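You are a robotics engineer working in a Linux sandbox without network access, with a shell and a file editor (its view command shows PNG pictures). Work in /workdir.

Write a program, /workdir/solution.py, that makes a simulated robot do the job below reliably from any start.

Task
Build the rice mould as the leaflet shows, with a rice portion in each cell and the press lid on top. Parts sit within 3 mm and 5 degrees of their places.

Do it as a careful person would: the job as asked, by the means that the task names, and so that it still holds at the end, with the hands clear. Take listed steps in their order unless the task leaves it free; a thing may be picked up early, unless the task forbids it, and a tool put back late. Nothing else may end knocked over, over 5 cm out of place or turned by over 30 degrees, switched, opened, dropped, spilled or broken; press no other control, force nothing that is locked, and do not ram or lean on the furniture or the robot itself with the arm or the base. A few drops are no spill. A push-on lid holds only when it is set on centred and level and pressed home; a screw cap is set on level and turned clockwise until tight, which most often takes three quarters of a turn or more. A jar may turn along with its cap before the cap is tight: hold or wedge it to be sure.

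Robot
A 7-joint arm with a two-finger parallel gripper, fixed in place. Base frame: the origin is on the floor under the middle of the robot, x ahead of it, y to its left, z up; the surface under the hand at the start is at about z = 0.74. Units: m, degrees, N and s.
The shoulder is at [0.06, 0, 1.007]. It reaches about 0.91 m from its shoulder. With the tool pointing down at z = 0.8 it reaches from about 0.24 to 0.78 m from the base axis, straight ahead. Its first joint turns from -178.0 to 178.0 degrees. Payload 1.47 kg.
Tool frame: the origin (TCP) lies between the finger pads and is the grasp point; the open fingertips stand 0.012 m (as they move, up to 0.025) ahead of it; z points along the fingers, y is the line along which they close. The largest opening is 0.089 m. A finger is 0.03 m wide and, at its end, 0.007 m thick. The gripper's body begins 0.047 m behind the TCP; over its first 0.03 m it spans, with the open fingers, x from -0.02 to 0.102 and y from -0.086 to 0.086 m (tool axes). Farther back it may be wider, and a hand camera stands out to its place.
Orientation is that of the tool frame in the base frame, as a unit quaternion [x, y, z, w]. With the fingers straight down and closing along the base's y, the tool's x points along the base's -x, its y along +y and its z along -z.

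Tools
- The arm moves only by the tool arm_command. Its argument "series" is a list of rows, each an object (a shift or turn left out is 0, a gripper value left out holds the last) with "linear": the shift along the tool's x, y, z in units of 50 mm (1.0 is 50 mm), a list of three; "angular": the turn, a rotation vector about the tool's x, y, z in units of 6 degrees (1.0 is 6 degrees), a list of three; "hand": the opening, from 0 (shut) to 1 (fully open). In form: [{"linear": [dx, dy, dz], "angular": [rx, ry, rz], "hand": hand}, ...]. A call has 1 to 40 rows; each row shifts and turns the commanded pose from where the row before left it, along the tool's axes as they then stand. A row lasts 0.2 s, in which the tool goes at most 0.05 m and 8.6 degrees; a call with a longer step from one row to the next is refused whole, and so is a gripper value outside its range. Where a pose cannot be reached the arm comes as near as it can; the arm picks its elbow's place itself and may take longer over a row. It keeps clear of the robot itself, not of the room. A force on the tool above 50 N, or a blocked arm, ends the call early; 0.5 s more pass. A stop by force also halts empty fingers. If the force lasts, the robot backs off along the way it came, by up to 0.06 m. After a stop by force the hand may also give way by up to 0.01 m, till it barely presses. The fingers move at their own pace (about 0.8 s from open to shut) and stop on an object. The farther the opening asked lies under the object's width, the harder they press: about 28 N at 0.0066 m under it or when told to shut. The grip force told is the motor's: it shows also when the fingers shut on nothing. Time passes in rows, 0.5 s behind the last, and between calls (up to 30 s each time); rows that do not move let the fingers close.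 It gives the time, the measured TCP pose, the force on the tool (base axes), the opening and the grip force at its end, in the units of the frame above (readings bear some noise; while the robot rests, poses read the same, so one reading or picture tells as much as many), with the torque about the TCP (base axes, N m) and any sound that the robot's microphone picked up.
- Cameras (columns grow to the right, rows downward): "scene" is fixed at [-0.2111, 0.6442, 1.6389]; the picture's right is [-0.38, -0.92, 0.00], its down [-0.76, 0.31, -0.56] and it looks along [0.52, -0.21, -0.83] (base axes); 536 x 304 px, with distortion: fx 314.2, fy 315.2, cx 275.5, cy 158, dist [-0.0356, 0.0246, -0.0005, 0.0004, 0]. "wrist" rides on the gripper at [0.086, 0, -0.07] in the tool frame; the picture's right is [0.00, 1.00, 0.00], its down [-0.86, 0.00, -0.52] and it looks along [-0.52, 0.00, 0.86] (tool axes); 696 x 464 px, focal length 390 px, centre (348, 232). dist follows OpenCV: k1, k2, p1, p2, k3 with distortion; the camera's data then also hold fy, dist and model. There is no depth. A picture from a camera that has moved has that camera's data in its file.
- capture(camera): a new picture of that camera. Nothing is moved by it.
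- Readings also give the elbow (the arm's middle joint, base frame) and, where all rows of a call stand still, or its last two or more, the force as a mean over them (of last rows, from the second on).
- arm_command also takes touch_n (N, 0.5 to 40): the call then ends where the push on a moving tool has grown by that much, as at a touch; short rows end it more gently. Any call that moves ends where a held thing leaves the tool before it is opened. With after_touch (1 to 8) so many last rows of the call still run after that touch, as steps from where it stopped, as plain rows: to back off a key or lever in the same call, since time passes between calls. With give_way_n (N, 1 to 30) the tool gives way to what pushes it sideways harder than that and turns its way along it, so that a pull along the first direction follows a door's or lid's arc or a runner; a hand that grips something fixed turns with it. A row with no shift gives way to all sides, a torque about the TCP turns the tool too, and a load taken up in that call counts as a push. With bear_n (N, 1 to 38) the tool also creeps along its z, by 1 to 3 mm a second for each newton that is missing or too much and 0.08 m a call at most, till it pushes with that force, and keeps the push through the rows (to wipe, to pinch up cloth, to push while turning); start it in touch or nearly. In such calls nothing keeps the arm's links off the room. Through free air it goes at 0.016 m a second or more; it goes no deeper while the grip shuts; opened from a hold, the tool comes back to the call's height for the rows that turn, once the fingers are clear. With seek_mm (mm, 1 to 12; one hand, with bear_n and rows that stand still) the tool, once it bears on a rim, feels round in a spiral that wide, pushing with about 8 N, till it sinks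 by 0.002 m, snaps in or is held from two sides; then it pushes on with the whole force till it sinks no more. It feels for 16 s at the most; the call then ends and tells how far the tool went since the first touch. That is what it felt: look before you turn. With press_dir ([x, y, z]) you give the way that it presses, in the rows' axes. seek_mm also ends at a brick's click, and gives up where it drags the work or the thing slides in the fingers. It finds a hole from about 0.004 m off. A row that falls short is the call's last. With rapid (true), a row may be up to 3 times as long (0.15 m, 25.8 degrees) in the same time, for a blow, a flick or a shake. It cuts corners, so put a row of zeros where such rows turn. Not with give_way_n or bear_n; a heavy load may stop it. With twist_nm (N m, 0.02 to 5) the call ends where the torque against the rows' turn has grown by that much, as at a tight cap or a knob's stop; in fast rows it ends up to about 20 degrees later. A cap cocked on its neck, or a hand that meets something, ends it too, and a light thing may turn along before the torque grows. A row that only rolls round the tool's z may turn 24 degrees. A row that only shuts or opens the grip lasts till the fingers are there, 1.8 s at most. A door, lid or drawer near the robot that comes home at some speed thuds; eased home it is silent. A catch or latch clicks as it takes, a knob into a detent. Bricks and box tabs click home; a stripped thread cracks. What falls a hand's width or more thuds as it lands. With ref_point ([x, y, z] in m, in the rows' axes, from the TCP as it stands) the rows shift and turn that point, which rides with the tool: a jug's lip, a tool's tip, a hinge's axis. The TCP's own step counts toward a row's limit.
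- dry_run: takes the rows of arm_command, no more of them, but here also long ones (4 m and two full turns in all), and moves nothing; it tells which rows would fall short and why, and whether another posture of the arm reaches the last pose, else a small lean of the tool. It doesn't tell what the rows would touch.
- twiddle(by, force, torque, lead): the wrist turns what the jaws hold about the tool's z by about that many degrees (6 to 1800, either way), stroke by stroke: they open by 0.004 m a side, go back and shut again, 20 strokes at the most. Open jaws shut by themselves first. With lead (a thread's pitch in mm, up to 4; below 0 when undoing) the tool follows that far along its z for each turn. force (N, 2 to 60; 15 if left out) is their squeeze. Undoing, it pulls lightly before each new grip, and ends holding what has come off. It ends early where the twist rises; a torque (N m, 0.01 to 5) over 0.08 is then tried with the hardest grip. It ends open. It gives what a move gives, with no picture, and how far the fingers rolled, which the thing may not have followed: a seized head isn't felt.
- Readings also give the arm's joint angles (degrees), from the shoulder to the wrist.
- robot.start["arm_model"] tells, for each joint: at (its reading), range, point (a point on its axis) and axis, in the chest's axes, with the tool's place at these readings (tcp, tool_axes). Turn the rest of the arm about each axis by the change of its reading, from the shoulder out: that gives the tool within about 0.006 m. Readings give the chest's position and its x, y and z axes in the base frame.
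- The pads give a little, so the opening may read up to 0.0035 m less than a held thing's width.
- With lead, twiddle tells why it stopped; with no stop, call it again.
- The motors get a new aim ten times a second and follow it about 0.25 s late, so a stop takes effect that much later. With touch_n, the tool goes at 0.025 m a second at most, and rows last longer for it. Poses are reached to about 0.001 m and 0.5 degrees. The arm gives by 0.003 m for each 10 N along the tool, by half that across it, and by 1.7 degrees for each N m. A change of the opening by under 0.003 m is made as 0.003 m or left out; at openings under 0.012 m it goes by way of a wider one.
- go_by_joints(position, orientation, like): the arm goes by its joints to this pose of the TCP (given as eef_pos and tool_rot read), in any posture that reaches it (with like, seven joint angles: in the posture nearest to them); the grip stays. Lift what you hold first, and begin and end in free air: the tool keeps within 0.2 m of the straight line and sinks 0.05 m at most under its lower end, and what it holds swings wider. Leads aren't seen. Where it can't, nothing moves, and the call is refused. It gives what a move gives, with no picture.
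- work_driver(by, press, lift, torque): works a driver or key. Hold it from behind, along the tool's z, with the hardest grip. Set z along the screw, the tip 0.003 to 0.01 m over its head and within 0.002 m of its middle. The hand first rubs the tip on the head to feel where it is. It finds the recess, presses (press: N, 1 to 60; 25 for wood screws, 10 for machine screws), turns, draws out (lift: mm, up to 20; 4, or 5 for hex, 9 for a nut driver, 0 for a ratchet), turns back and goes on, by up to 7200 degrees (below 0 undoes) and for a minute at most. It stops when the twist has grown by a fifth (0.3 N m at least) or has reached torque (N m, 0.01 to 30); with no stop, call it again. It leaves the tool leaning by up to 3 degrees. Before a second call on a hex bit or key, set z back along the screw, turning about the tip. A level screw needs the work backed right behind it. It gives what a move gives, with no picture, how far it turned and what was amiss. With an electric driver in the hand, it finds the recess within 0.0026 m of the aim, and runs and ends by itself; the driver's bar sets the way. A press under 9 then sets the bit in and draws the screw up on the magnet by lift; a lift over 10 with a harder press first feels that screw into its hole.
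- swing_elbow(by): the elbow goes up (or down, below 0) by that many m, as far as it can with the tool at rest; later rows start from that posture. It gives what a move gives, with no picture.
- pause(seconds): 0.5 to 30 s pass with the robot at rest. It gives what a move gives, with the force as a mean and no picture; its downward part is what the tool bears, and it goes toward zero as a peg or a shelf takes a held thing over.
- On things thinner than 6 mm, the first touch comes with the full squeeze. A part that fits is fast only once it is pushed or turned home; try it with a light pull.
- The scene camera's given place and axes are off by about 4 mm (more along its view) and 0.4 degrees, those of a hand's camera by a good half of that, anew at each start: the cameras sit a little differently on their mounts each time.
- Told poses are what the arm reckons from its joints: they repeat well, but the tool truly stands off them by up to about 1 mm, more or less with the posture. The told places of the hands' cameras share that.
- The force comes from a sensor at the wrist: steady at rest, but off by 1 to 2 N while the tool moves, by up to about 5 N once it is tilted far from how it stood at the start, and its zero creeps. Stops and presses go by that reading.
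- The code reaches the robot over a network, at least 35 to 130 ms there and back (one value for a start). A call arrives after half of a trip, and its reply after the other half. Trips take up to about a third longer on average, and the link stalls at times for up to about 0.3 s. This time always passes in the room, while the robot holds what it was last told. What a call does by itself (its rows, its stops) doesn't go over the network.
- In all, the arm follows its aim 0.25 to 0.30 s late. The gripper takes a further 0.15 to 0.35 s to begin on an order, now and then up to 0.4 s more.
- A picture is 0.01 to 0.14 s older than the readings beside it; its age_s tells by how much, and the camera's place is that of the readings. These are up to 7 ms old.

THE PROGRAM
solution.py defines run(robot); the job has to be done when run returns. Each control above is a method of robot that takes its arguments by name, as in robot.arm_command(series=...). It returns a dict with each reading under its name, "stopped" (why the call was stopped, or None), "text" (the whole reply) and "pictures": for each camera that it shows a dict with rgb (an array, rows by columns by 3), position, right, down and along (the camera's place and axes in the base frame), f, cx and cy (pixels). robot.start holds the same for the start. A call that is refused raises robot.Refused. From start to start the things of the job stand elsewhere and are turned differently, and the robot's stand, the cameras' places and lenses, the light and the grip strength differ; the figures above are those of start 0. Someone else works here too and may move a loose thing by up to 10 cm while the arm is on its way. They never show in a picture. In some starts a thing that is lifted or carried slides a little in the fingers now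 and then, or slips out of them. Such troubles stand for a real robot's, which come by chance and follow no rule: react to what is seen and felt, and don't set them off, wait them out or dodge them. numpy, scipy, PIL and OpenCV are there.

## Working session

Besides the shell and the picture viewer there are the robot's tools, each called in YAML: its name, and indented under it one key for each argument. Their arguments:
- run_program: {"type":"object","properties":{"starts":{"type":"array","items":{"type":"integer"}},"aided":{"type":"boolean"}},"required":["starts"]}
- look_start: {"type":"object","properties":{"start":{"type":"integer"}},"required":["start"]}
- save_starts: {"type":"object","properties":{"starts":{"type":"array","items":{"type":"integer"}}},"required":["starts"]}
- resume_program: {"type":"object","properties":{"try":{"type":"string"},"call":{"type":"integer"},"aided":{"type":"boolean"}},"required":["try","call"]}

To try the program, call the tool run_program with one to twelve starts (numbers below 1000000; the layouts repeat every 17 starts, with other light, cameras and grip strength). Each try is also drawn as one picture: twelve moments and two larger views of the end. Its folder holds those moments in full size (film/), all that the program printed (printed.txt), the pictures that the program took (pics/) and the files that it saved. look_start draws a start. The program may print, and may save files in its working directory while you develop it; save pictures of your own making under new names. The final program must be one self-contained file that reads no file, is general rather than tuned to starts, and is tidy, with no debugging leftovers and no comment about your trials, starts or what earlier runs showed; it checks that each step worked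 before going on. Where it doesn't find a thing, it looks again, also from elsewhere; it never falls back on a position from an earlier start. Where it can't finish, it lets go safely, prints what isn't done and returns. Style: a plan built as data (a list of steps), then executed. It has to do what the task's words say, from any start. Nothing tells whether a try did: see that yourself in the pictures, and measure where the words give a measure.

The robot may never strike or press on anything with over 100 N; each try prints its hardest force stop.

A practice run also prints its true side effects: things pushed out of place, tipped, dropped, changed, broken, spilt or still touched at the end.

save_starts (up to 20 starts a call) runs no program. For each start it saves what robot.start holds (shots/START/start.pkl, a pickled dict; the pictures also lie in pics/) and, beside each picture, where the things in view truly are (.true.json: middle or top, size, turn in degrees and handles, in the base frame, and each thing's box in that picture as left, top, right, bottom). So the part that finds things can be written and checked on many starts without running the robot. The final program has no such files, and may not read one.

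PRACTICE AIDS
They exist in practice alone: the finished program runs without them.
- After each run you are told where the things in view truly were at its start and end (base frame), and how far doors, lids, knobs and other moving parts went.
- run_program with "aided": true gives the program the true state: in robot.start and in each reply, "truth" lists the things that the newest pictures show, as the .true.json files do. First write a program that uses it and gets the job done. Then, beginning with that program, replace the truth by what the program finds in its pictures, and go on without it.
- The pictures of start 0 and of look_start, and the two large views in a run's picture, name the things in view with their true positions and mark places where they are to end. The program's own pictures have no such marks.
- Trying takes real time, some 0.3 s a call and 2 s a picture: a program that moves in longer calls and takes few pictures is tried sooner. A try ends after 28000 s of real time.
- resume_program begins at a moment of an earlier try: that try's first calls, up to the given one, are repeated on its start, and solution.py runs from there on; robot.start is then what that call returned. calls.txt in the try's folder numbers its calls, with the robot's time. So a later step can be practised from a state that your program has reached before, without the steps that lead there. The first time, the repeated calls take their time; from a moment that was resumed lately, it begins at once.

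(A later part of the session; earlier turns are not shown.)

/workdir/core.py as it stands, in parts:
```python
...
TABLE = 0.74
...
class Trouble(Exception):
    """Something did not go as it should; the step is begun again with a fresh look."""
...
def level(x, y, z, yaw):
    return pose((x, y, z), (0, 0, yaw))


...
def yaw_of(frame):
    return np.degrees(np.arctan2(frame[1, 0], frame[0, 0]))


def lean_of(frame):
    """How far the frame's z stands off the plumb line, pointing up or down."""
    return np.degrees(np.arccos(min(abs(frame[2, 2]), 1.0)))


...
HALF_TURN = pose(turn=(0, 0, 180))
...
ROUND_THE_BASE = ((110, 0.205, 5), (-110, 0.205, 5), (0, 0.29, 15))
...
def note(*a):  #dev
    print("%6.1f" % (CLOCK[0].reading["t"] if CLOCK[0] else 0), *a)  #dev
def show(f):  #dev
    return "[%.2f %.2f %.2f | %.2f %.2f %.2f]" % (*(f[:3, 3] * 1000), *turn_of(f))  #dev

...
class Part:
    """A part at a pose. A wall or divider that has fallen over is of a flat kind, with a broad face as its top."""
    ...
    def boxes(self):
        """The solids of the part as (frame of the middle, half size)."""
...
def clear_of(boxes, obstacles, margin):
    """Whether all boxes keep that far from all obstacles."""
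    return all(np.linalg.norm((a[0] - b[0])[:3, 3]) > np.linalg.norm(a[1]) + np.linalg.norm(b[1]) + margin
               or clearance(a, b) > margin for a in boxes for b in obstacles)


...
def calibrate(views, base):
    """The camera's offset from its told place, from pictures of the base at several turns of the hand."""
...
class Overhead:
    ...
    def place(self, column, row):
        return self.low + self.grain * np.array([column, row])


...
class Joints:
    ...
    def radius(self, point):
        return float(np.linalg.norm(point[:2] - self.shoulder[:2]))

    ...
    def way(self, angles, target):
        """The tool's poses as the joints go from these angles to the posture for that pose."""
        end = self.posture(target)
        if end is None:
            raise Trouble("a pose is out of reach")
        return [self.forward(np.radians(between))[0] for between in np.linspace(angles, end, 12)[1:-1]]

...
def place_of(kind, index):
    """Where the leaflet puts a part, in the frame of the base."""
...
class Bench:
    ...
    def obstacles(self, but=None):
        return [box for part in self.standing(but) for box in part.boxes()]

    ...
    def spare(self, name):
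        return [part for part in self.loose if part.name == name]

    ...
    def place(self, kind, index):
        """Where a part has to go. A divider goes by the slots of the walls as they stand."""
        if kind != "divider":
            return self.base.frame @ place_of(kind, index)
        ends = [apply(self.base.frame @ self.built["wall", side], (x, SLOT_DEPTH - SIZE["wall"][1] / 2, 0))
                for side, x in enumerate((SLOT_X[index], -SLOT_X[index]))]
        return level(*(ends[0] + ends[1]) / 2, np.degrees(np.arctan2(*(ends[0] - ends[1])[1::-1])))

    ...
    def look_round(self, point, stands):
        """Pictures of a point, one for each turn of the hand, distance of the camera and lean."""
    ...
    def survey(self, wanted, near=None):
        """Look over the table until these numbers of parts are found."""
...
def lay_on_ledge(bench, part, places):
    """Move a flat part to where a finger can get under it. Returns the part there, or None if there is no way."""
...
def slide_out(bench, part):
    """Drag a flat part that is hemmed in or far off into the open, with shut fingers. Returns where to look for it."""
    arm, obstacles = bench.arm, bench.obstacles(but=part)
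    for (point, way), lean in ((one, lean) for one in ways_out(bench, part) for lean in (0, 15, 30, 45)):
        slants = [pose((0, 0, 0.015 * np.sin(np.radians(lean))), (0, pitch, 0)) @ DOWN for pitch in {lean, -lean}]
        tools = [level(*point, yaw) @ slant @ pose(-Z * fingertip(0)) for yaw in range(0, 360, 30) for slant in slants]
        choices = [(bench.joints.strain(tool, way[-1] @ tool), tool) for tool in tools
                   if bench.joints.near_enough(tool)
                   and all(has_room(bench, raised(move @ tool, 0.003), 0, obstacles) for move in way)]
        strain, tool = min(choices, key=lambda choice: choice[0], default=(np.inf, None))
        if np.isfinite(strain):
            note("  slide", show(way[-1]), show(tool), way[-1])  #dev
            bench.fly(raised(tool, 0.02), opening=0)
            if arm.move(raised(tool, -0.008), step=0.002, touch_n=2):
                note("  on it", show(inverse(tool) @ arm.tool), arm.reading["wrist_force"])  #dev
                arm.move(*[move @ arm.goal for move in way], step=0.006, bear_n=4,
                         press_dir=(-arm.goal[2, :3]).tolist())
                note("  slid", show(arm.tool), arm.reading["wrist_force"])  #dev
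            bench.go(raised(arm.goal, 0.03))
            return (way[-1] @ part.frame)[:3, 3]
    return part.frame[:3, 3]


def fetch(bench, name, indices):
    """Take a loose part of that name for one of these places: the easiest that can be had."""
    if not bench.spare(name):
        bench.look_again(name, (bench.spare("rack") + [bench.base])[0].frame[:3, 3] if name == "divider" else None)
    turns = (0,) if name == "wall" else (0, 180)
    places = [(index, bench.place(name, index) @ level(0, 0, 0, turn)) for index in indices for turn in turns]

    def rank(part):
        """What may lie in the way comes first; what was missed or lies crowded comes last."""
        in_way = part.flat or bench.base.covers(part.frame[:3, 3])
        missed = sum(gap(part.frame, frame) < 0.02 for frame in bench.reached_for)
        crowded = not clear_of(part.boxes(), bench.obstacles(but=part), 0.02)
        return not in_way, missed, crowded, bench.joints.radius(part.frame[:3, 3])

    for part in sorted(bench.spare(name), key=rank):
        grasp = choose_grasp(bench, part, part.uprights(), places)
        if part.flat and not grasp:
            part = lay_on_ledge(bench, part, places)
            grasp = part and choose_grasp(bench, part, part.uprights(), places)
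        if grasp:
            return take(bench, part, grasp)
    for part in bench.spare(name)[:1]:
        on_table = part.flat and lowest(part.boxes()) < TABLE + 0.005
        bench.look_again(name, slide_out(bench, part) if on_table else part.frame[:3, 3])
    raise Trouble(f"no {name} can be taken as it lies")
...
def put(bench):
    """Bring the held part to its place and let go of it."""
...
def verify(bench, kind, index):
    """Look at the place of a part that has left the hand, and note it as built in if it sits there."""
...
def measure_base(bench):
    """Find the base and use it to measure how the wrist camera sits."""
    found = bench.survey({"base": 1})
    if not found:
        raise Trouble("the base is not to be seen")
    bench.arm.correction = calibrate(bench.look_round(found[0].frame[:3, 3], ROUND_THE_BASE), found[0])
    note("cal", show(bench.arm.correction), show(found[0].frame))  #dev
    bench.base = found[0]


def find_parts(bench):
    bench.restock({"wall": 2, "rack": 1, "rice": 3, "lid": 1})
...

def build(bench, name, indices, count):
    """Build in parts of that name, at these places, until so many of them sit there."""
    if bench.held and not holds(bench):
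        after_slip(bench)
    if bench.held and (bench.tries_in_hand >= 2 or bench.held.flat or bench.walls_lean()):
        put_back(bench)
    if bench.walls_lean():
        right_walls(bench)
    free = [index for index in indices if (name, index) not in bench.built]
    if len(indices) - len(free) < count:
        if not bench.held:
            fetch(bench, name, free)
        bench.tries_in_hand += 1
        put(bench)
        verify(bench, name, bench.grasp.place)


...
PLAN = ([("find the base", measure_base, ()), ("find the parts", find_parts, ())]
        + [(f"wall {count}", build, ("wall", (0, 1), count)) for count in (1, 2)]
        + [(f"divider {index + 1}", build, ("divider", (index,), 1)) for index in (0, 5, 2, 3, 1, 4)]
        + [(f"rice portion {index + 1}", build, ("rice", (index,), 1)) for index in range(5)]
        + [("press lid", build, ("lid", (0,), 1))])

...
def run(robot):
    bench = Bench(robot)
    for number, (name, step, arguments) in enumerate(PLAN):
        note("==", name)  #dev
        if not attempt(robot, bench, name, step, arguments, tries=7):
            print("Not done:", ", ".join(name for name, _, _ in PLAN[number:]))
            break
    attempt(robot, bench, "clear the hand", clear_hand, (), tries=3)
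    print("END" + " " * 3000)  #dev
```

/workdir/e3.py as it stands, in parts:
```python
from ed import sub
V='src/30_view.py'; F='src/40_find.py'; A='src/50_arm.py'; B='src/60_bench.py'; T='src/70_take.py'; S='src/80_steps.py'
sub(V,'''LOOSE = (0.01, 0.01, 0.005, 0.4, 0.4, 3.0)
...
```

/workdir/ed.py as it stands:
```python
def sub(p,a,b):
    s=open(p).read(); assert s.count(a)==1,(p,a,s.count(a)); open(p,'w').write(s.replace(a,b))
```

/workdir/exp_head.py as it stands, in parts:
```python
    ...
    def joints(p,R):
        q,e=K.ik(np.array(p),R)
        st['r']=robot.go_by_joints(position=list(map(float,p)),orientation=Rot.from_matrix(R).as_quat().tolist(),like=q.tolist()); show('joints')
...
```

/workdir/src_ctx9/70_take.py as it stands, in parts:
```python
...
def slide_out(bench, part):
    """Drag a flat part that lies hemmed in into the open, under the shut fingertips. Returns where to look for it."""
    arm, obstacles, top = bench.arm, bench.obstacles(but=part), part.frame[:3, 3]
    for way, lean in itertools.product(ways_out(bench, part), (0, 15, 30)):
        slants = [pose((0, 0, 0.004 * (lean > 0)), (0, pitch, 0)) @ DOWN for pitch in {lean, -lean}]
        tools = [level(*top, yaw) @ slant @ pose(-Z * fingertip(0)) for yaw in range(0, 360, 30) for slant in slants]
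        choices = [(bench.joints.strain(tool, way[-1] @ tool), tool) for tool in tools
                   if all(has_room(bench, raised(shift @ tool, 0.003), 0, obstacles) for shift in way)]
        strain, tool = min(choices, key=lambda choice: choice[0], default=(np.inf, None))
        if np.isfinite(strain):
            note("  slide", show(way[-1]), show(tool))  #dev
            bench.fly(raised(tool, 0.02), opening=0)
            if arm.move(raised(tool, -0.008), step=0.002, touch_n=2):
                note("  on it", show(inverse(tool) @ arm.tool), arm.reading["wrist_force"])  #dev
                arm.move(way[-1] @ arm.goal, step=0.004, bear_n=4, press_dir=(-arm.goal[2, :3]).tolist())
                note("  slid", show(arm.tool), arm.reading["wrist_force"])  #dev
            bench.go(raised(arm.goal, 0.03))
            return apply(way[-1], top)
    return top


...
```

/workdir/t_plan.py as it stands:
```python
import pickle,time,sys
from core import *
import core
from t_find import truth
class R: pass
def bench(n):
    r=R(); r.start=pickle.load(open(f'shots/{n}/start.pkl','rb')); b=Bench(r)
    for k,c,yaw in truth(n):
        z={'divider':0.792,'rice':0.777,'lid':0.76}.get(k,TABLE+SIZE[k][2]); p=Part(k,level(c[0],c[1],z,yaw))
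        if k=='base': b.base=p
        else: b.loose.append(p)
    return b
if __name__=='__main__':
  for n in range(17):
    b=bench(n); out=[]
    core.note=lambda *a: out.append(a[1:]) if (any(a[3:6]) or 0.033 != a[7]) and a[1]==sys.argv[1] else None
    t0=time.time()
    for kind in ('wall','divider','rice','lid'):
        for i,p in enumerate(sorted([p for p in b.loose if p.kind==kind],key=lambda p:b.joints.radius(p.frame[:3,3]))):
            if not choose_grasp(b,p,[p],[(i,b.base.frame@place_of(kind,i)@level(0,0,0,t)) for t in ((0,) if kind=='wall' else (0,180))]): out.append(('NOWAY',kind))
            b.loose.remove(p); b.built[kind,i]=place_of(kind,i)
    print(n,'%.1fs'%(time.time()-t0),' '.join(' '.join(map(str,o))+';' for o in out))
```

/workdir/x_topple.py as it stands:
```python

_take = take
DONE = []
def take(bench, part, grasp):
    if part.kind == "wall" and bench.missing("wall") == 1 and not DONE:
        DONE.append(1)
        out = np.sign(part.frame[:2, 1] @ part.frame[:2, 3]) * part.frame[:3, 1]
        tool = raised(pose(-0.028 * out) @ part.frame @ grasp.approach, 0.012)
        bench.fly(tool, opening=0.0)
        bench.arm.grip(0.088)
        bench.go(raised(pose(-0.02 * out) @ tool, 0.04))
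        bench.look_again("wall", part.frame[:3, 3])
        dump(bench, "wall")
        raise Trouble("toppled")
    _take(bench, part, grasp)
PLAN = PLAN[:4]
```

```bash
cd /workdir && cat ed.py && python - <<'E'
from ed import sub
sub('src/80_steps.py','''    """Find the base and use it to measure how the wrist camera sits."""
    found = bench.survey({"base": 1})
    if not found:
        raise Trouble("the base is not to be seen")
    bench.arm.correction = calibrate(bench.look_round(found[0].frame[:3, 3], ROUND_THE_BASE), found[0])
    note("cal", show(bench.arm.correction), show(found[0].frame))  #dev
    bench.base = found[0]
''','''    """Find the base and use it to measure how the wrist camera sits."""
    found = bench.survey({"base": 1})
    if not found:
        raise Trouble("the base is not to be seen")
    bench.arm.correction = calibrate(bench.look_round(found[0].frame[:3, 3], ROUND_THE_BASE), found[0])
    note("cal", show(bench.arm.correction), show(found[0].frame))  #dev
    # The far groove is filled first, which leaves the near side free as a ledge for a wall that has fallen over.
    either_way = [Part("base", found[0].frame @ turn) for turn in (np.eye(4), HALF_TURN)]
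    bench.base = max(either_way, key=lambda base: bench.joints.radius((base.frame @ place_of("wall", 0))[:3, 3]))
''')
sub('src/80_steps.py','''def build(bench, name, indices, count):
    """Build in parts of that name, at these places, until so many of them sit there."""''','''def build(bench, name, index):
    """Build in a part of that name at this one of its places, after putting right what an earlier try has left."""''')
sub('src/80_steps.py','''    free = [index for index in indices if (name, index) not in bench.built]
    if len(indices) - len(free) < count:
        if not bench.held:
            fetch(bench, name, free)
        bench.tries_in_hand += 1
        put(bench)
        verify(bench, name, bench.grasp.place)
''','''    if (name, index) not in bench.built:
        if not bench.held:
            fetch(bench, name, index)
        bench.tries_in_hand += 1
        put(bench)
        verify(bench, name, index)
''')
sub('src/80_steps.py','''        + [(f"wall {count}", build, ("wall", (0, 1), count)) for count in (1, 2)]
        + [(f"divider {index + 1}", build, ("divider", (index,), 1)) for index in (0, 5, 2, 3, 1, 4)]
        + [(f"rice portion {index + 1}", build, ("rice", (index,), 1)) for index in range(5)]
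        + [("press lid", build, ("lid", (0,), 1))])''','''        + [(f"wall {index + 1}", build, ("wall", index)) for index in (0, 1)]
        + [(f"divider {index + 1}", build, ("divider", index)) for index in (0, 5, 2, 3, 1, 4)]
        + [(f"rice portion {index + 1}", build, ("rice", index)) for index in range(5)]
        + [("press lid", build, ("lid", 0))])''')
sub('src/70_take.py','''def fetch(bench, name, indices):
    """Take a loose part of that name for one of these places: the easiest that can be had."""''','''def fetch(bench, name, index):
    """Take a loose part of that name for this one of its places: the easiest that can be had."""''')
sub('src/70_take.py','''level(0, 0, 0, turn)) for index in indices for turn in turns]''','''level(0, 0, 0, turn)) for turn in turns]''')
sub('src/70_take.py','''show(way[-1]), show(tool), way[-1])  #dev''','''show(way[-1]), show(tool))  #dev''')
E
sh mk.sh && cat core.py x_topple.py > solution.py && python -c "import solution" && cat x_drop.py x_drop2.py x_dropw.py | head -80
```

```text
def sub(p,a,b):
    s=open(p).read(); assert s.count(a)==1,(p,a,s.count(a)); open(p,'w').write(s.replace(a,b))

DROPS = {"divider": [1, 0, 1, 0, 0, 0, 0, 0]}
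_put = put
def put(bench):
    kind = bench.held.kind
    rng = np.random.default_rng(int(abs(bench.arm.correction[0, 3]) * 1e7) + len(DROPS.get(kind, ())))
    if DROPS.get(kind) and DROPS[kind].pop(0):
        there, here = bench.above(tool_for(bench, bench.grasp.place)), bench.above(bench.arm.goal)
        t = rng.uniform(0.2, 0.6)
        tool = pose((there - here)[:3, 3] * t) @ here @ pose(turn=(rng.uniform(-6, 6), 0, rng.uniform(-25, 25)))
        bench.fly(tool)
        bench.arm.grip(0.04 + bench.grasp.grip.width)
        note("DROPPED", kind, round(t, 2))
        raise Trouble("dropped")
    _put(bench)
PLAN = PLAN[:6]

DROPS = {}
_put = put
def put(bench):
    kind = bench.held.kind
    rng = np.random.default_rng(int(abs(bench.arm.correction[0, 3]) * 1e7))
    if not DROPS:
        DROPS["wall"] = [0] * int(rng.integers(0, 2)) + [1]
    if DROPS.get(kind) and DROPS[kind].pop(0):
        there, here = bench.above(tool_for(bench, bench.grasp.place)), bench.above(bench.arm.goal)
        t = rng.uniform(0.3, 0.85)
        tool = pose((there - here)[:3, 3] * t) @ here @ pose(turn=(rng.choice([-1, 1]) * 14, 0, rng.uniform(-12, 12)))
        bench.fly(tool)
        bench.arm.grip(0.07)
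        note("DROPPED", kind, round(t, 2))
        raise Trouble("dropped")
    _put(bench)
PLAN = PLAN[:5]

DROPS = {}
_put = put
def put(bench):
    kind = bench.held.kind
    rng = np.random.default_rng(int(abs(bench.arm.correction[0, 3]) * 1e7))
    if not DROPS:
        DROPS["wall"] = [0] * int(rng.integers(0, 2)) + [1]
    if DROPS.get(kind) and DROPS[kind].pop(0):
        there, here = bench.above(tool_for(bench, bench.grasp.place)), bench.above(bench.arm.goal)
        t = rng.uniform(0.0, 0.4)
        tool = pose((there - here)[:3, 3] * t) @ here @ pose(turn=(rng.choice([-1, 1]) * 14, 0, rng.uniform(-12, 12)))
        bench.fly(tool)
        bench.arm.grip(0.07)
        note("DROPPED", kind, round(t, 2))
        raise Trouble("dropped")
    _put(bench)
PLAN = PLAN[:5]
```

run_program:
  starts: [13,14,9,0,3,10]
  aided: true

```text
start 13: the program ran to its end; ended at 327 s after 160 calls; force stops 0; side effects: none; picture: runs/057_start13/film.png
truly, at the start (base frame, m): mould base middle [0.585, 0.058, 0.753], turned -92.0 degrees; slotted wall middle [0.738, 0.395, 0.765], turned -61.0 degrees; slotted wall middle [0.627, 0.375, 0.765], turned 85.0 degrees; divider middle [0.512, 0.432, 0.772], turned -79.0 degrees; divider middle [0.518, 0.396, 0.772], turned -79.0 degrees; divider middle [0.525, 0.361, 0.772], turned -79.0 degrees; divider middle [0.532, 0.325, 0.772], turned -79.0 degrees; divider middle [0.538, 0.29, 0.772], turned -79.0 degrees; divider middle [0.545, 0.255, 0.772], turned -79.0 degrees; rice portion middle [0.494, -0.222, 0.76], turned -81.0 degrees; rice portion middle [0.505, -0.291, 0.76], turned -81.0 degrees; rice portion middle [0.515, -0.36, 0.76], turned -81.0 degrees; rice portion middle [0.581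, -0.244, 0.76], turned -81.0 degrees; rice portion middle [0.591, -0.313, 0.76], turned -81.0 degrees; press lid middle [0.739, 0.005, 0.764], turned -100.0 degrees; divider rack middle [0.528, 0.343, 0.751], turned -79.0 degrees
truly, at the end (base frame, m): mould base middle [0.585, 0.058, 0.753], turned -92.0 degrees; slotted wall middle [0.55, 0.059, 0.781], turned 88.0 degrees; slotted wall middle [0.62, 0.057, 0.781], turned -93.0 degrees; divider middle [0.512, 0.432, 0.772], turned -79.0 degrees; divider middle [0.518, 0.396, 0.772], turned -79.0 degrees; divider middle [0.525, 0.361, 0.772], turned -79.0 degrees; divider middle [0.532, 0.325, 0.772], turned -79.0 degrees; divider middle [0.538, 0.29, 0.772], turned -79.0 degrees; divider middle [0.545, 0.255, 0.772], turned -79.0 degrees; rice portion middle [0.494, -0.222, 0.76], turned -81.0 degrees; rice portion middle [0.505, -0.291, 0.76], turned -81.0 degrees; rice portion middle [0.515, -0.36, 0.76], turned -81.0 degrees; rice portion middle [0.581, -0.244, 0.76], turned -81.0 degrees; rice portion middle [0.591, -0.313, 0.76], turned -81.0 degrees; press lid middle [0.739, 0.005, 0.764], turned -100.0 degrees; divider rack middle [0.528, 0.343, 0.751], turned -79.0 degrees

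start 14: the program ran to its end; ended at 237 s after 143 calls; force stops 0; side effects: none; picture: runs/057_start14/film.png
truly, at the start (base frame, m): mould base middle [0.6, -0.054, 0.753], turned -79.0 degrees; slotted wall middle [0.741, 0.18, 0.765], turned -98.0 degrees; slotted wall middle [0.636, 0.293, 0.765], turned 86.0 degrees; divider middle [0.538, 0.347, 0.772], turned -87.0 degrees; divider middle [0.54, 0.311, 0.772], turned -87.0 degrees; divider middle [0.542, 0.275, 0.772], turned -87.0 degrees; divider middle [0.544, 0.239, 0.772], turned -87.0 degrees; divider middle [0.546, 0.203, 0.772], turned -87.0 degrees; divider middle [0.548, 0.167, 0.772], turned -87.0 degrees; rice portion middle [0.551, -0.314, 0.76], turned -93.0 degrees; rice portion middle [0.548, -0.384, 0.76], turned -93.0 degrees; rice portion middle [0.544, -0.454, 0.76], turned -93.0 degrees; rice portion middle [0.631, -0.353, 0.76], turned -93.0 degrees; rice portion middle [0.628, -0.422, 0.76], turned -93.0 degrees; press lid middle [0.758, -0.096, 0.764], turned -93.0 degrees; divider rack middle [0.543, 0.257, 0.751], turned -87.0 degrees
truly, at the end (base frame, m): mould base middle [0.6, -0.054, 0.753], turned -79.0 degrees; slotted wall middle [0.566, -0.061, 0.781], turned 101.0 degrees; slotted wall middle [0.634, -0.047, 0.781], turned -79.0 degrees; divider middle [0.538, 0.347, 0.772], turned -87.0 degrees; divider middle [0.548, 0.167, 0.772], turned -87.0 degrees; rice portion middle [0.551, -0.314, 0.76], turned -93.0 degrees; rice portion middle [0.548, -0.384, 0.76], turned -93.0 degrees; rice portion middle [0.544, -0.454, 0.76], turned -93.0 degrees; rice portion middle [0.631, -0.353, 0.76], turned -93.0 degrees; rice portion middle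 [0.628, -0.422, 0.76], turned -93.0 degrees; press lid middle [0.758, -0.096, 0.764], turned -93.0 degrees; divider rack middle [0.543, 0.257, 0.751], turned -87.0 degrees; red tray middle [0.589, -0.386, 0.745], turned -93.0 degrees; mould leaflet middle [0.975, -0.021, 0.873], turned -96.0 degrees

start 9: the program ran to its end; ended at 175 s after 99 calls; force stops 0; side effects: none; picture: runs/057_start9/film.png
truly, at the start (base frame, m): mould base middle [0.671, -0.049, 0.753], turned -100.0 degrees; slotted wall middle [0.893, 0.226, 0.765], turned -88.0 degrees; slotted wall middle [0.811, 0.294, 0.765], turned 68.0 degrees; divider middle [0.662, 0.341, 0.772], turned -96.0 degrees; divider middle [0.659, 0.305, 0.772], turned -96.0 degrees; divider middle [0.655, 0.269, 0.772], turned -96.0 degrees; divider middle [0.651, 0.234, 0.772], turned -96.0 degrees; divider middle [0.647, 0.198, 0.772], turned -96.0 degrees; divider middle [0.644, 0.162, 0.772], turned -96.0 degrees; rice portion middle [0.545, -0.293, 0.76], turned -87.0 degrees; rice portion middle [0.548, -0.363, 0.76], turned -87.0 degrees; rice portion middle [0.552, -0.433, 0.76], turned -87.0 degrees; rice portion middle [0.628, -0.324, 0.76], turned -87.0 degrees; rice portion middle [0.632, -0.394, 0.76], turned -87.0 degrees; press lid middle [0.86, -0.074, 0.764], turned -95.0 degrees
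truly, at the end (base frame, m): mould base middle [0.671, -0.049, 0.753], turned -100.0 degrees; slotted wall middle [0.637, -0.042, 0.781], turned 80.0 degrees; slotted wall middle [0.705, -0.056, 0.781], turned -101.0 degrees; divider middle [0.644, 0.162, 0.772], turned -96.0 degrees; rice portion middle [0.545, -0.293, 0.76], turned -87.0 degrees; rice portion middle [0.548, -0.363, 0.76], turned -87.0 degrees; rice portion middle [0.552, -0.433, 0.76], turned -87.0 degrees; rice portion middle [0.628, -0.324, 0.76], turned -87.0 degrees; rice portion middle [0.632, -0.394, 0.76], turned -87.0 degrees; press lid middle [0.86, -0.074, 0.764], turned -95.0 degrees; divider rack middle [0.653, 0.251, 0.751], turned -96.0 degrees; red tray middle [0.589, -0.361, 0.745], turned -87.0 degrees; mould leaflet middle [1.071, -0.155, 0.873], turned -87.0 degrees

start 0: the program ran to its end; ended at 220 s after 118 calls; force stops 0; side effects: none; picture: runs/057_start0/film.png
truly, at the start (base frame, m): mould base middle [0.353, 0.315, 0.753], turned -56.0 degrees; slotted wall middle [0.33, 0.713, 0.765], turned -55.0 degrees; slotted wall middle [0.261, 0.631, 0.765], turned 149.0 degrees; divider middle [0.121, 0.64, 0.772], turned -46.0 degrees; divider middle [0.146, 0.614, 0.772], turned -46.0 degrees; divider middle [0.171, 0.588, 0.772], turned -46.0 degrees; divider middle [0.196, 0.562, 0.772], turned -46.0 degrees; divider middle [0.221, 0.536, 0.772], turned -46.0 degrees; divider middle [0.246, 0.51, 0.772], turned -46.0 degrees; rice portion middle [0.645, 0.139, 0.76], turned -18.0 degrees; rice portion middle [0.711, 0.117, 0.76], turned -18.0 degrees; rice portion middle [0.778, 0.096, 0.76], turned -18.0 degrees; rice portion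 middle [0.703, 0.206, 0.76], turned -18.0 degrees; rice portion middle [0.77, 0.185, 0.76], turned -18.0 degrees; press lid middle [0.536, 0.483, 0.764], turned 118.0 degrees; red tray middle [0.724, 0.156, 0.745], turned -18.0 degrees
truly, at the end (base frame, m): mould base middle [0.353, 0.315, 0.753], turned -56.0 degrees; slotted wall middle [0.382, 0.334, 0.781], turned -56.0 degrees; slotted wall middle [0.323, 0.296, 0.781], turned -56.0 degrees; divider middle [0.121, 0.64, 0.772], turned -46.0 degrees; divider middle [0.146, 0.614, 0.772], turned -46.0 degrees; divider middle [0.171, 0.588, 0.772], turned -46.0 degrees; divider middle [0.182, 0.546, 0.772], turned -46.0 degrees; divider middle [0.221, 0.536, 0.772], turned -46.0 degrees; divider middle [0.246, 0.51, 0.772], turned -46.0 degrees; rice portion middle [0.645, 0.139, 0.76], turned -18.0 degrees; rice portion middle [0.711, 0.117, 0.76], turned -18.0 degrees; rice portion middle [0.778, 0.096, 0.76], turned -18.0 degrees; rice portion middle [0.703, 0.206, 0.76], turned -18.0 degrees; rice portion middle [0.77, 0.185, 0.76], turned -18.0 degrees; press lid middle [0.536, 0.483, 0.764], turned 118.0 degrees; red tray middle [0.724, 0.156, 0.745], turned -18.0 degrees

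start 3: the program ran to its end; ended at 221 s after 118 calls; force stops 0; side effects: none; picture: runs/057_start3/film.png
truly, at the start (base frame, m): mould base middle [0.493, -0.064, 0.753], turned 10.0 degrees; slotted wall middle [0.716, 0.339, 0.765], turned -90.0 degrees; slotted wall middle [0.615, 0.339, 0.765], turned 74.0 degrees; divider middle [0.457, 0.39, 0.772], turned -77.0 degrees; divider middle [0.466, 0.355, 0.772], turned -77.0 degrees; divider middle [0.474, 0.32, 0.772], turned -77.0 degrees; divider middle [0.482, 0.285, 0.772], turned -77.0 degrees; divider middle [0.491, 0.25, 0.772], turned -77.0 degrees; divider middle [0.499, 0.215, 0.772], turned -77.0 degrees; rice portion middle [0.537, -0.236, 0.76], turned -91.0 degrees; rice portion middle [0.536, -0.306, 0.76], turned -91.0 degrees; rice portion middle [0.535, -0.376, 0.76], turned -91.0 degrees; rice portion middle [0.618, -0.272, 0.76], turned -91.0 degrees; rice portion middle [0.617, -0.342, 0.76], turned -91.0 degrees; press lid middle [0.585, 0.105, 0.764], turned -10.0 degrees; red tray middle [0.577, -0.307, 0.745], turned -91.0 degrees
truly, at the end (base frame, m): mould base middle [0.493, -0.064, 0.753], turned 10.0 degrees; slotted wall middle [0.488, -0.03, 0.781], turned 10.0 degrees; slotted wall middle [0.499, -0.098, 0.781], turned -170.0 degrees; divider middle [0.457, 0.39, 0.772], turned -77.0 degrees; divider middle [0.466, 0.355, 0.772], turned -77.0 degrees; divider middle [0.474, 0.32, 0.772], turned -77.0 degrees; divider middle [0.482, 0.285, 0.772], turned -77.0 degrees; divider middle [0.491, 0.25, 0.772], turned -77.0 degrees; divider middle [0.499, 0.215, 0.772], turned -77.0 degrees; rice portion middle [0.537, -0.236, 0.76],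 turned -91.0 degrees; rice portion middle [0.536, -0.306, 0.76], turned -91.0 degrees; rice portion middle [0.535, -0.376, 0.76], turned -91.0 degrees; rice portion middle [0.618, -0.272, 0.76], turned -91.0 degrees; rice portion middle [0.617, -0.342, 0.76], turned -91.0 degrees; press lid middle [0.585, 0.105, 0.764], turned -9.0 degrees; red tray middle [0.577, -0.307, 0.745], turned -91.0 degrees

start 10: the program ran to its end; ended at 391 s after 196 calls; force stops 0; side effects: none; picture: runs/057_start10/film.png
truly, at the start (base frame, m): mould base middle [0.526, -0.09, 0.753], turned -50.0 degrees; slotted wall middle [0.766, 0.162, 0.765], turned -93.0 degrees; slotted wall middle [0.718, 0.193, 0.765], turned 88.0 degrees; divider middle [0.512, 0.285, 0.772], turned -61.0 degrees; divider middle [0.53, 0.253, 0.772], turned -61.0 degrees; divider middle [0.548, 0.222, 0.772], turned -61.0 degrees; divider middle [0.565, 0.19, 0.772], turned -61.0 degrees; divider middle [0.583, 0.159, 0.772], turned -61.0 degrees; divider middle [0.601, 0.128, 0.772], turned -61.0 degrees; rice portion middle [0.555, -0.38, 0.76], turned -74.0 degrees; rice portion middle [0.575, -0.448, 0.76], turned -74.0 degrees; rice portion middle [0.594, -0.515, 0.76], turned -74.0 degrees; rice portion middle [0.644, -0.391, 0.76], turned -74.0 degrees; rice portion middle [0.663, -0.458, 0.76], turned -74.0 degrees; press lid middle [0.815, -0.126, 0.764], turned -101.0 degrees; divider rack middle [0.556, 0.206, 0.751], turned -61.0 degrees
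truly, at the end (base frame, m): mould base middle [0.526, -0.09, 0.753], turned -50.0 degrees; slotted wall middle [0.5, -0.113, 0.781], turned -50.0 degrees; slotted wall middle [0.553, -0.068, 0.781], turned -50.0 degrees; divider middle [0.512, 0.285, 0.772], turned -61.0 degrees; divider middle [0.53, 0.253, 0.772], turned -61.0 degrees; divider middle [0.548, 0.222, 0.772], turned -61.0 degrees; divider middle [0.565, 0.19, 0.772], turned -61.0 degrees; divider middle [0.583, 0.159, 0.772], turned -61.0 degrees; divider middle [0.601, 0.128, 0.772], turned -61.0 degrees; rice portion middle [0.555, -0.38, 0.76], turned -74.0 degrees; rice portion middle [0.575, -0.448, 0.76], turned -74.0 degrees; rice portion middle [0.594, -0.515, 0.76], turned -74.0 degrees; rice portion middle [0.644, -0.391, 0.76], turned -74.0 degrees; rice portion middle [0.663, -0.458, 0.76], turned -74.0 degrees; press lid middle [0.815, -0.126, 0.764], turned -101.0 degrees; divider rack middle [0.556, 0.206, 0.751], turned -61.0 degrees
```

```bash
cd /workdir && for s in 0 10 13; do echo "=== $s"; sed -n '/== wall 2/,$p' runs/057_start$s/printed.txt | grep -vE '^ \[|inhand|hold q|held|track|let go' | cut -c1-170; done
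```

```text
=== 0
  70.2 == wall 2
  70.2 grasp wall r 0.661 0 0 0 0.033 0.012 eye 0.062
  85.9 survey {'wall': [(0.9, 'flat wall')]}
 113.8   askew [1. 1. 1.] flat wall [273.56 650.03 751.92 | -0.01 -0.05 148.92]
 113.8   stray at [273.57 650.03 752.00 | 0.00 0.00 148.92]
 113.8   TRUTH [('wall', [0.382, 0.334, 0.781], -56.0, 0), ('wall', [0.273, 0.65, 0.746], 149.0, 90)]
wall 2: toppled
 113.8 TROUBLE toppled
 113.8 grasp wall r 0.381 0.07 18 35 0.033 0.012 eye 0.049
 113.8 grasp flat_wall r 0.684 0 0 0 0.01 0.05 eye 0.083
 113.8   ledge base [-0.00 -51.00 12.00 | 0.00 0.00 180.00]
 144.7   confirm 1.00 2 [0.06 -0.24 0.00 | 0.00 0.00 -0.02] T(0.4 0.6 0.0 yaw 0 tilt 90)
 150.9   grip 0.05 16.4 [-0.4, -0.4, 0.1] [-0.27 -0.70 1.00 | -0.08 0.14 0.01]
 168.5 grasp wall r 0.381 0.07 18 35 0.033 0.012 eye 0.049
 180.6   dip 0.029
 188.8   confirm 1.00 2 [1.43 -0.09 0.00 | 0.00 0.00 0.23] T(-0.3 0.4 0.0 yaw -0 tilt 90)
 193.9   grip 0.024 16.3 [-0.7, -1.6, 5.6] [0.39 1.07 -1.02 | -0.31 0.14 0.20]
 201.8   dip 0.034
 214.2   seat 0 [0.31 -0.20 0.07 | -0.09 -0.18 0.07] [-0.4, -0.4, 0.8] [0.03, 0.06, 0.04]
 218.9   check 1.00 [-0.39 0.21 0.09 | -0.00 -0.20 0.12]
 218.9   placed T(1.3 0.0 0.0 yaw -0 tilt 180)
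END                                                                                                                                                                       
=== 10
  75.8 == wall 2
  75.8 grasp wall r 0.724 0 6 0 0.033 0.012 eye 0.054
  93.7 survey {'wall': [(0.83, 'flat wall')]}
 123.3   askew [0.92 0.92 0.92] flat wall [792.88 160.60 752.46 | -0.51 -0.27 87.19]
 123.3   stray at [792.96 160.71 752.00 | 0.00 0.00 87.20]
 123.3   TRUTH [('wall', [0.792, 0.161, 0.746], -93.0, 90), ('wall', [0.553, -0.068, 0.781], -50.0, 0)]
wall 2: toppled
 123.3 TROUBLE toppled
 123.3 grasp wall r 0.445 0 0 35 0.033 0.012 eye 0.075
 123.3 grasp wall r 0.782 0 30 50 0.033 0.012 eye 0.121
 123.3 grasp wall r 0.784 -0.02 -30 40 0.027 0.012 eye 0.120
 123.3 grasp flat_wall r 0.751 -0.06 -30 0 0.01 0.05 eye 0.035
 123.3   slide [-8.45 39.10 0.00 | 0.00 0.00 0.00] [786.70 160.71 779.26 | 178.46 -0.00 23.49]
 143.9   on it [0.02 -0.40 0.01 | 0.01 0.06 -0.11] [-0.1, 0.3, 1.0]
 145.9   slid [778.52 199.21 779.45 | 178.33 0.18 23.57] [0.0, -1.4, 4.2]
 152.6 survey {'wall': [(0.83, 'flat wall')]}
 183.9   askew [0.92 0.92 0.92] flat wall [785.02 197.31 752.28 | -0.58 -0.43 87.35]
 183.9   stray at [785.13 197.43 752.00 | 0.00 0.00 87.36]
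wall 2: no wall can be taken as it lies
 183.9 TROUBLE no wall can be taken as it lies
 183.9 grasp wall r 0.445 0 0 35 0.033 0.012 eye 0.075
 183.9 grasp flat_wall r 0.752 -0.06 -30 0 0.01 0.05 eye 0.035
 183.9   ledge base [-0.00 -51.00 12.00 | 0.00 0.00 180.00]
 204.8   confirm 0.99 2 [-0.29 1.35 0.00 | 0.00 0.00 -0.23] T(-0.2 -0.2 0.0 yaw -0 tilt 90)
 211.7   grip 0.0479 0.1 [-0.1, -0.3, 0.9] [0.28 -0.05 0.56 | 0.10 0.07 -0.21]
wall 2: the wall is not in the fingers
 212.7 TROUBLE the wall is not in the fingers
 212.7 LOST flat wall [783.48 197.81 781.60 | -0.30 -0.18 87.07]
 220.3 survey {'wall': [(0.83, 'flat wall')]}
 248.0   askew [0.95 0.95 0.95] flat wall [847.76 168.86 752.86 | -0.43 -0.05 87.84]
 248.0   stray at [848.08 169.12 752.00 | 0.00 0.00 87.89]
 248.0   TRUTH [('wall', [0.847, 0.169, 0.746], -93.0, 90), ('wall', [0.553, -0.068, 0.781], -50.0, 0)]
 248.0 grasp wall r 0.445 0 0 35 0.033 0.012 eye 0.075
 248.0 grasp wall r 0.782 0 30 50 0.033 0.012 eye 0.121
 248.0 grasp wall r 0.784 -0.02 -30 40 0.027 0.012 eye 0.120
 248.0 grasp flat_wall r 0.762 -0.09 -24 0 0.01 0.05 eye 0.046
 248.0   slide [-74.86 80.60 0.00 | 0.00 0.00 0.00] [837.60 163.07 780.46 | -161.14 -43.18 -43.18]
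 267.3   on it [-0.38 0.42 -0.48 | 0.17 -0.09 -0.07] [-0.1, 0.3, 2.0]
 272.1   slid [761.62 243.73 780.78 | -161.14 -43.35 -43.00] [-0.9, 0.0, 4.5]
 279.5 survey {'wall': [(0.84, 'flat wall')]}
 309.2   askew [0.96 0.96 0.96] flat wall [777.48 243.90 752.75 | -0.67 -0.03 80.88]
 309.2   stray at [777.74 243.85 752.00 | 0.00 0.00 81.01]
wall 2: no wall can be taken as it lies
 309.2 TROUBLE no wall can be taken as it lies
 309.2 grasp wall r 0.445 0 0 35 0.033 0.012 eye 0.075
 309.2 grasp flat_wall r 0.758 0 -24 0 0.01 0.05 eye 0.046
 309.2   ledge base [-0.00 -51.00 12.00 | 0.00 0.00 180.00]
 329.1   confirm 0.97 2 [-0.70 1.07 0.00 | 0.00 0.00 -0.20] T(0.7 -0.3 0.0 yaw 0 tilt 90)
 335.8   grip 0.0502 16.3 [0.0, 0.0, 0.8] [0.24 0.28 0.74 | 0.04 0.18 0.34]
 355.1 grasp wall r 0.445 0 0 35 0.033 0.012 eye 0.075
 361.5   confirm 0.87 2 [-1.21 1.48 0.00 | 0.00 0.00 0.72] T(2.5 -1.9 0.0 yaw -1 tilt 90)
 367.6   grip 0.0213 27.8 [-3.1, 1.6, 13.7] [0.69 -4.35 -2.51 | 1.03 0.04 -0.36]
 369.7   dip 0.05
 385.6   seat 0 [0.31 -0.05 -1.14 | -0.01 0.20 -0.09] [-0.4, -0.1, 0.0] [-0.07, -0.03, -0.05]
 390.3   check 1.00 [-0.56 -0.01 1.32 | 0.01 0.33 0.13]
 390.3   placed T(0.5 -0.2 0.0 yaw -0 tilt 180)
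END                                                                                                                                                                       
=== 13
  74.8 == wall 2
  74.8 grasp wall r 0.783 0 0 15 0.027 0.012 eye 0.072
  91.7 survey {'wall': [(0.85, 'flat wall')]}
 121.9   askew [0.96 0.96 0.96 0.96] flat wall [759.97 407.03 752.40 | -0.22 -0.35 119.23]
 121.9   stray at [760.12 407.17 752.00 | 0.00 0.00 119.23]
 121.9   TRUTH [('wall', [0.761, 0.408, 0.746], -61.0, 90), ('wall', [0.62, 0.057, 0.781], -93.0, 0)]
wall 2: toppled
 121.9 TROUBLE toppled
 121.9 grasp wall r 0.477 0.02 0 40 0.033 0.012 eye 0.078
 121.9 grasp flat_wall r 0.716 0.06 -12 0 0.01 0.05 eye 0.066
 121.9   slide [-95.99 -53.72 0.00 | 0.00 0.00 0.00] [749.64 401.12 780.46 | -161.14 -43.18 -43.18]
 146.3   on it [-0.19 -0.35 -0.25 | 0.11 0.03 0.03] [-0.2, 0.7, 1.2]
 151.2   slid [654.02 348.17 773.88 | -161.03 -43.15 -43.15] [-0.4, 0.7, 0.3]
 155.6 survey {'wall': [(0.82, 'flat wall')]}
 183.3   askew [0.95 0.95 0.95 0.95] flat wall [696.55 370.96 752.31 | -0.21 -0.12 112.68]
 183.3   stray at [696.61 371.02 752.00 | 0.00 0.00 112.71]
wall 2: no wall can be taken as it lies
 183.3 TROUBLE no wall can be taken as it lies
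 183.3 grasp wall r 0.477 0.02 0 40 0.033 0.012 eye 0.078
 183.3 grasp flat_wall r 0.724 0 -12 0 0.01 0.05 eye 0.066
 183.3   slide [-31.82 24.24 0.00 | 0.00 0.00 0.00] [691.18 367.89 779.26 | -168.77 -45.22 -22.22]
 204.8   on it [0.29 -0.31 -0.15 | -0.09 0.08 -0.19] [0.0, 0.2, 0.8]
 206.8   slid [659.24 392.98 779.38 | -168.57 -45.62 -22.72] [0.4, 0.8, 3.8]
 213.4 survey {'wall': [(0.82, 'flat wall')]}
 240.4   askew [0.94 0.94 0.94] flat wall [666.27 395.74 751.83 | -0.40 -0.48 112.40]
 240.4   stray at [666.29 395.68 752.00 | 0.00 0.00 112.41]
wall 2: no wall can be taken as it lies
 240.4 TROUBLE no wall can be taken as it lies
 240.4 grasp wall r 0.477 0.02 0 40 0.033 0.012 eye 0.078
 240.4 grasp flat_wall r 0.724 0 -12 0 0.01 0.05 eye 0.066
 240.4   ledge base [-0.00 -51.00 12.00 | 0.00 0.00 180.00]
 260.1   confirm 0.95 2 [-0.52 0.22 0.00 | 0.00 0.00 -0.01] T(0.6 -1.0 0.0 yaw -0 tilt 90)
 265.3   grip 0.0499 5.0 [0.1, 0.5, 0.0] [-0.02 -0.39 0.04 | 0.06 -0.07 -0.15]
 287.0 grasp wall r 0.477 0.02 0 40 0.033 0.012 eye 0.078
 296.1   confirm 0.93 1 [-3.05 0.29 0.00 | 0.00 0.00 0.35] T(2.8 -0.4 0.0 yaw -0 tilt 90)
 302.8   grip 0.0224 20.9 [-0.1, -0.3, 7.8] [-0.29 4.32 -1.94 | -1.02 -0.12 0.51]
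 320.8   seat 0 [0.48 0.43 -1.02 | -0.16 -0.06 0.05] [0.4, 0.4, 0.4] [-0.09, 0.03, 0.01]
 325.8   check 1.00 [0.39 0.16 0.77 | 0.01 0.05 -0.09]
 325.8   placed T(-0.5 -0.4 0.0 yaw 0 tilt 0)
END                                                                                                                                                                       
```

View /workdir/runs/057_start0/film.png

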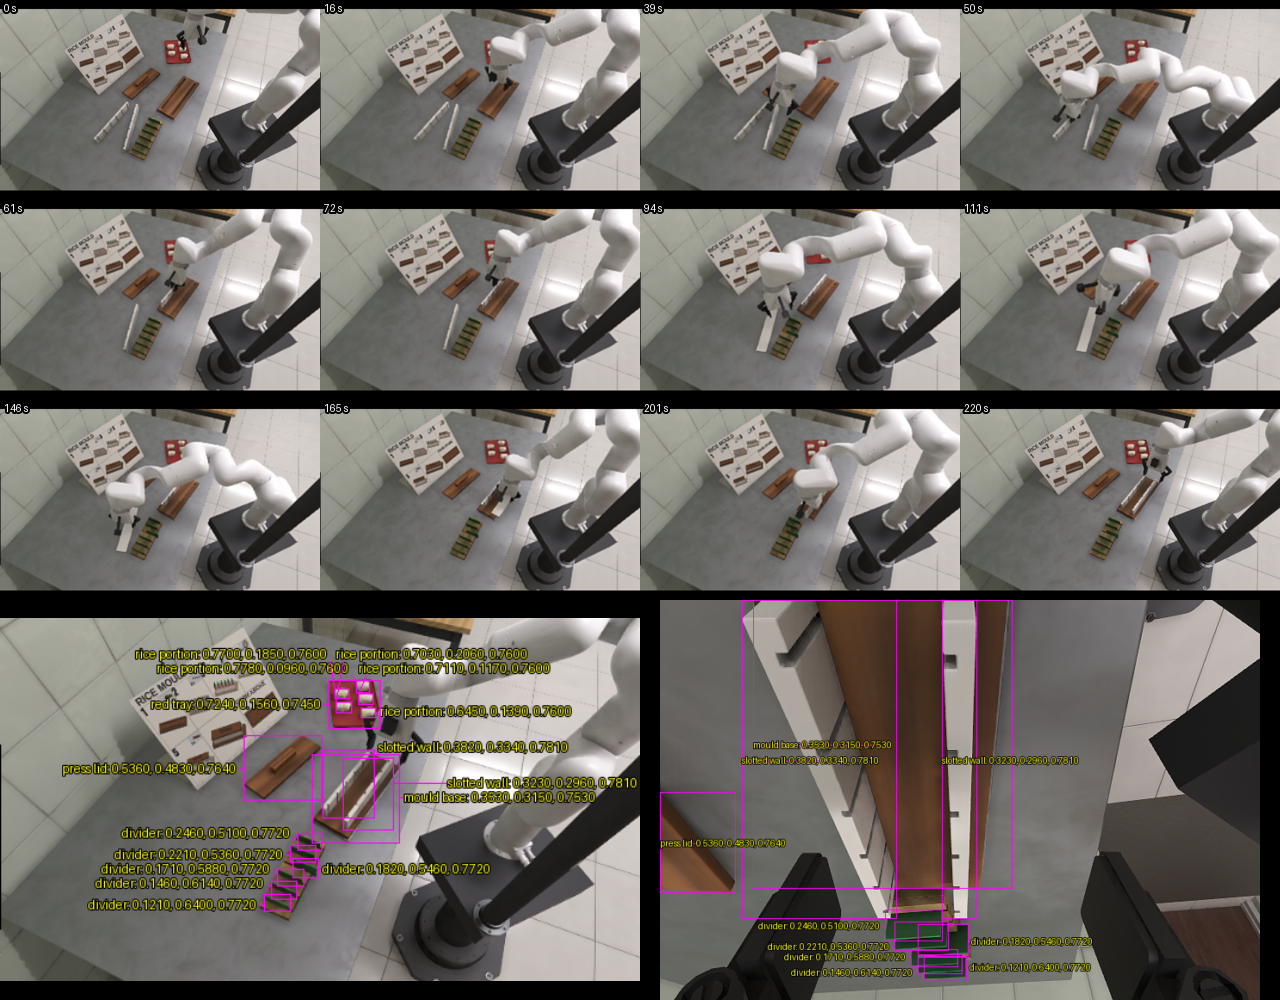

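```bash
cd /workdir && sed -i 's/arguments, tries=7)/arguments, tries=9)/' src/80_steps.py && sh mk.sh && cat > t_hem.py <<'E'
import sys,time
from core import *
import core
from t_plan import bench
class Done(Exception): pass
def probe(b,part):
    places=[(0,b.place('divider',0)@level(0,0,0,t)) for t in (0,180)]
    def fly(t,opening=None): raise Done(t)
    b.fly=fly
    core.note=lambda *a: None
    ways=[]
    orig=core.ways_out
    def wo(bench,part):
        for w in orig(bench,part):
            ways.append(w); yield w
    try: lay_on_ledge(b,part,places)
    except Done: return 'ledge'
    core.ways_out=wo
    try: slide_out(b,part)
    except Done as d:
        mv=ways[-1][1][-1]; sh=(mv@part.frame-part.frame)[:3,3]
        part.frame=mv@part.frame
        r='slide %.2f lean %.0f'%(np.linalg.norm(sh),lean_of(d.args[0]))
        try: lay_on_ledge(b,part,places)
        except Done: return r+' ok'
        return r+' STUCK'
    finally: core.ways_out=orig
    return 'NOWAY'
rng=np.random.default_rng(1)
for n in map(int,sys.argv[1:]):
    out=[]
    for k in range(5):
        b=bench(n); t0=time.time()
        for i,w in enumerate(b.spare('wall')): b.loose.remove(w); b.built['wall',i]=place_of('wall',i)
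        if not b.spare('rack'):
            ds=b.spare('divider'); c=np.mean([d.frame[:3,3] for d in ds],axis=0)
            b.loose.append(Part('rack',level(c[0],c[1],TABLE+0.022,yaw_of(ds[0].frame)+90)))
        while True:
            o=[b.base,b.spare('rack')[0]][k%2]
            f=o.frame@level(rng.uniform(-.2,.2),rng.uniform(-.11,.11),0,rng.uniform(0,180))
            p=Part('flat divider',level(f[0,3],f[1,3],TABLE+0.004,yaw_of(f)))
            if clear_of(p.boxes(),b.obstacles(),0.0005) and not clear_of(p.boxes(),b.obstacles(),0.008): break
        b.loose.append(p)
        out.append('r%.2f %s %.0fs'%(b.joints.radius(p.frame[:3,3]),probe(b,p),time.time()-t0))
    print(n,'; '.join(out),flush=True)
E
export OMP_NUM_THREADS=1; (timeout 550 python t_hem.py 0 1 2 3 4 5 6 7 8 > o1.txt 2>&1 &  timeout 550 python t_hem.py 9 10 11 12 13 14 15 16 > o2.txt 2>&1; wait); cat o1.txt o2.txt
```

```text
0 r0.53 ledge 3s; r0.54 ledge 3s; r0.32 ledge 3s; r0.48 ledge 3s; r0.49 ledge 3s
1 r0.48 ledge 1s; r0.56 ledge 1s; r0.19 slide 0.04 lean 15 ok 7s; r0.35 ledge 1s; r0.16 NOWAY 180s
2 r0.55 ledge 2s; r0.61 ledge 2s; r0.56 ledge 2s; r0.56 ledge 2s; r0.41 ledge 2s
3 r0.31 ledge 2s; r0.53 slide 0.07 lean 0 ok 7s; r0.37 ledge 2s; r0.44 ledge 2s; r0.61 slide 0.07 lean 0 ok 8s
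4 r0.53 ledge 1s; r0.44 ledge 1s; r0.25 ledge 1s; r0.56 ledge 1s; r0.60 ledge 1s
5 r0.49 ledge 1s; r0.61 ledge 1s; r0.32 ledge 1s; r0.48 ledge 1s; r0.51 ledge 1s
6 r0.66 ledge 1s; r0.67 ledge 1s; r0.55 ledge 0s; r0.63 ledge 1s; r0.66 ledge 0s
7 r0.45 ledge 0s; r0.65 ledge 0s; r0.72 ledge 0s; r0.46 ledge 0s; r0.66 ledge 0s
8 r0.47 ledge 3s; r0.48 ledge 3s; r0.31 ledge 3s; r0.38 ledge 3s; r0.43 ledge 3s
9 r0.71 slide 0.19 lean 15 STUCK 6s; r0.54 slide 0.04 lean 0 STUCK 5s; r0.69 slide 0.04 lean 0 STUCK 5s; r0.54 slide 0.04 lean 0 STUCK 5s; r0.68 slide 0.04 lean 0 STUCK 5s
10 r0.54 ledge 2s; r0.51 ledge 2s; r0.51 ledge 0s; r0.48 ledge 2s; r0.54 ledge 0s
11 r0.23 ledge 0s; r0.56 ledge 0s; r0.53 ledge 0s; r0.45 ledge 0s; r0.26 ledge 0s
12 r0.40 ledge 2s; r0.59 ledge 2s; r0.53 ledge 2s; r0.59 ledge 2s; r0.55 ledge 2s
13 r0.66 ledge 2s; r0.69 ledge 2s; r0.43 ledge 2s; r0.68 ledge 2s; r0.43 ledge 2s
14 r0.62 ledge 2s; r0.64 ledge 2s; r0.57 ledge 2s; r0.43 ledge 2s; r0.44 ledge 2s
15 r0.42 ledge 2s; r0.48 ledge 2s; r0.46 ledge 2s; r0.49 ledge 2s; r0.62 ledge 2s
16 r0.60 ledge 0s; r0.55 ledge 0s; r0.47 ledge 0s; r0.37 ledge 0s; r0.56 ledge 0s
```

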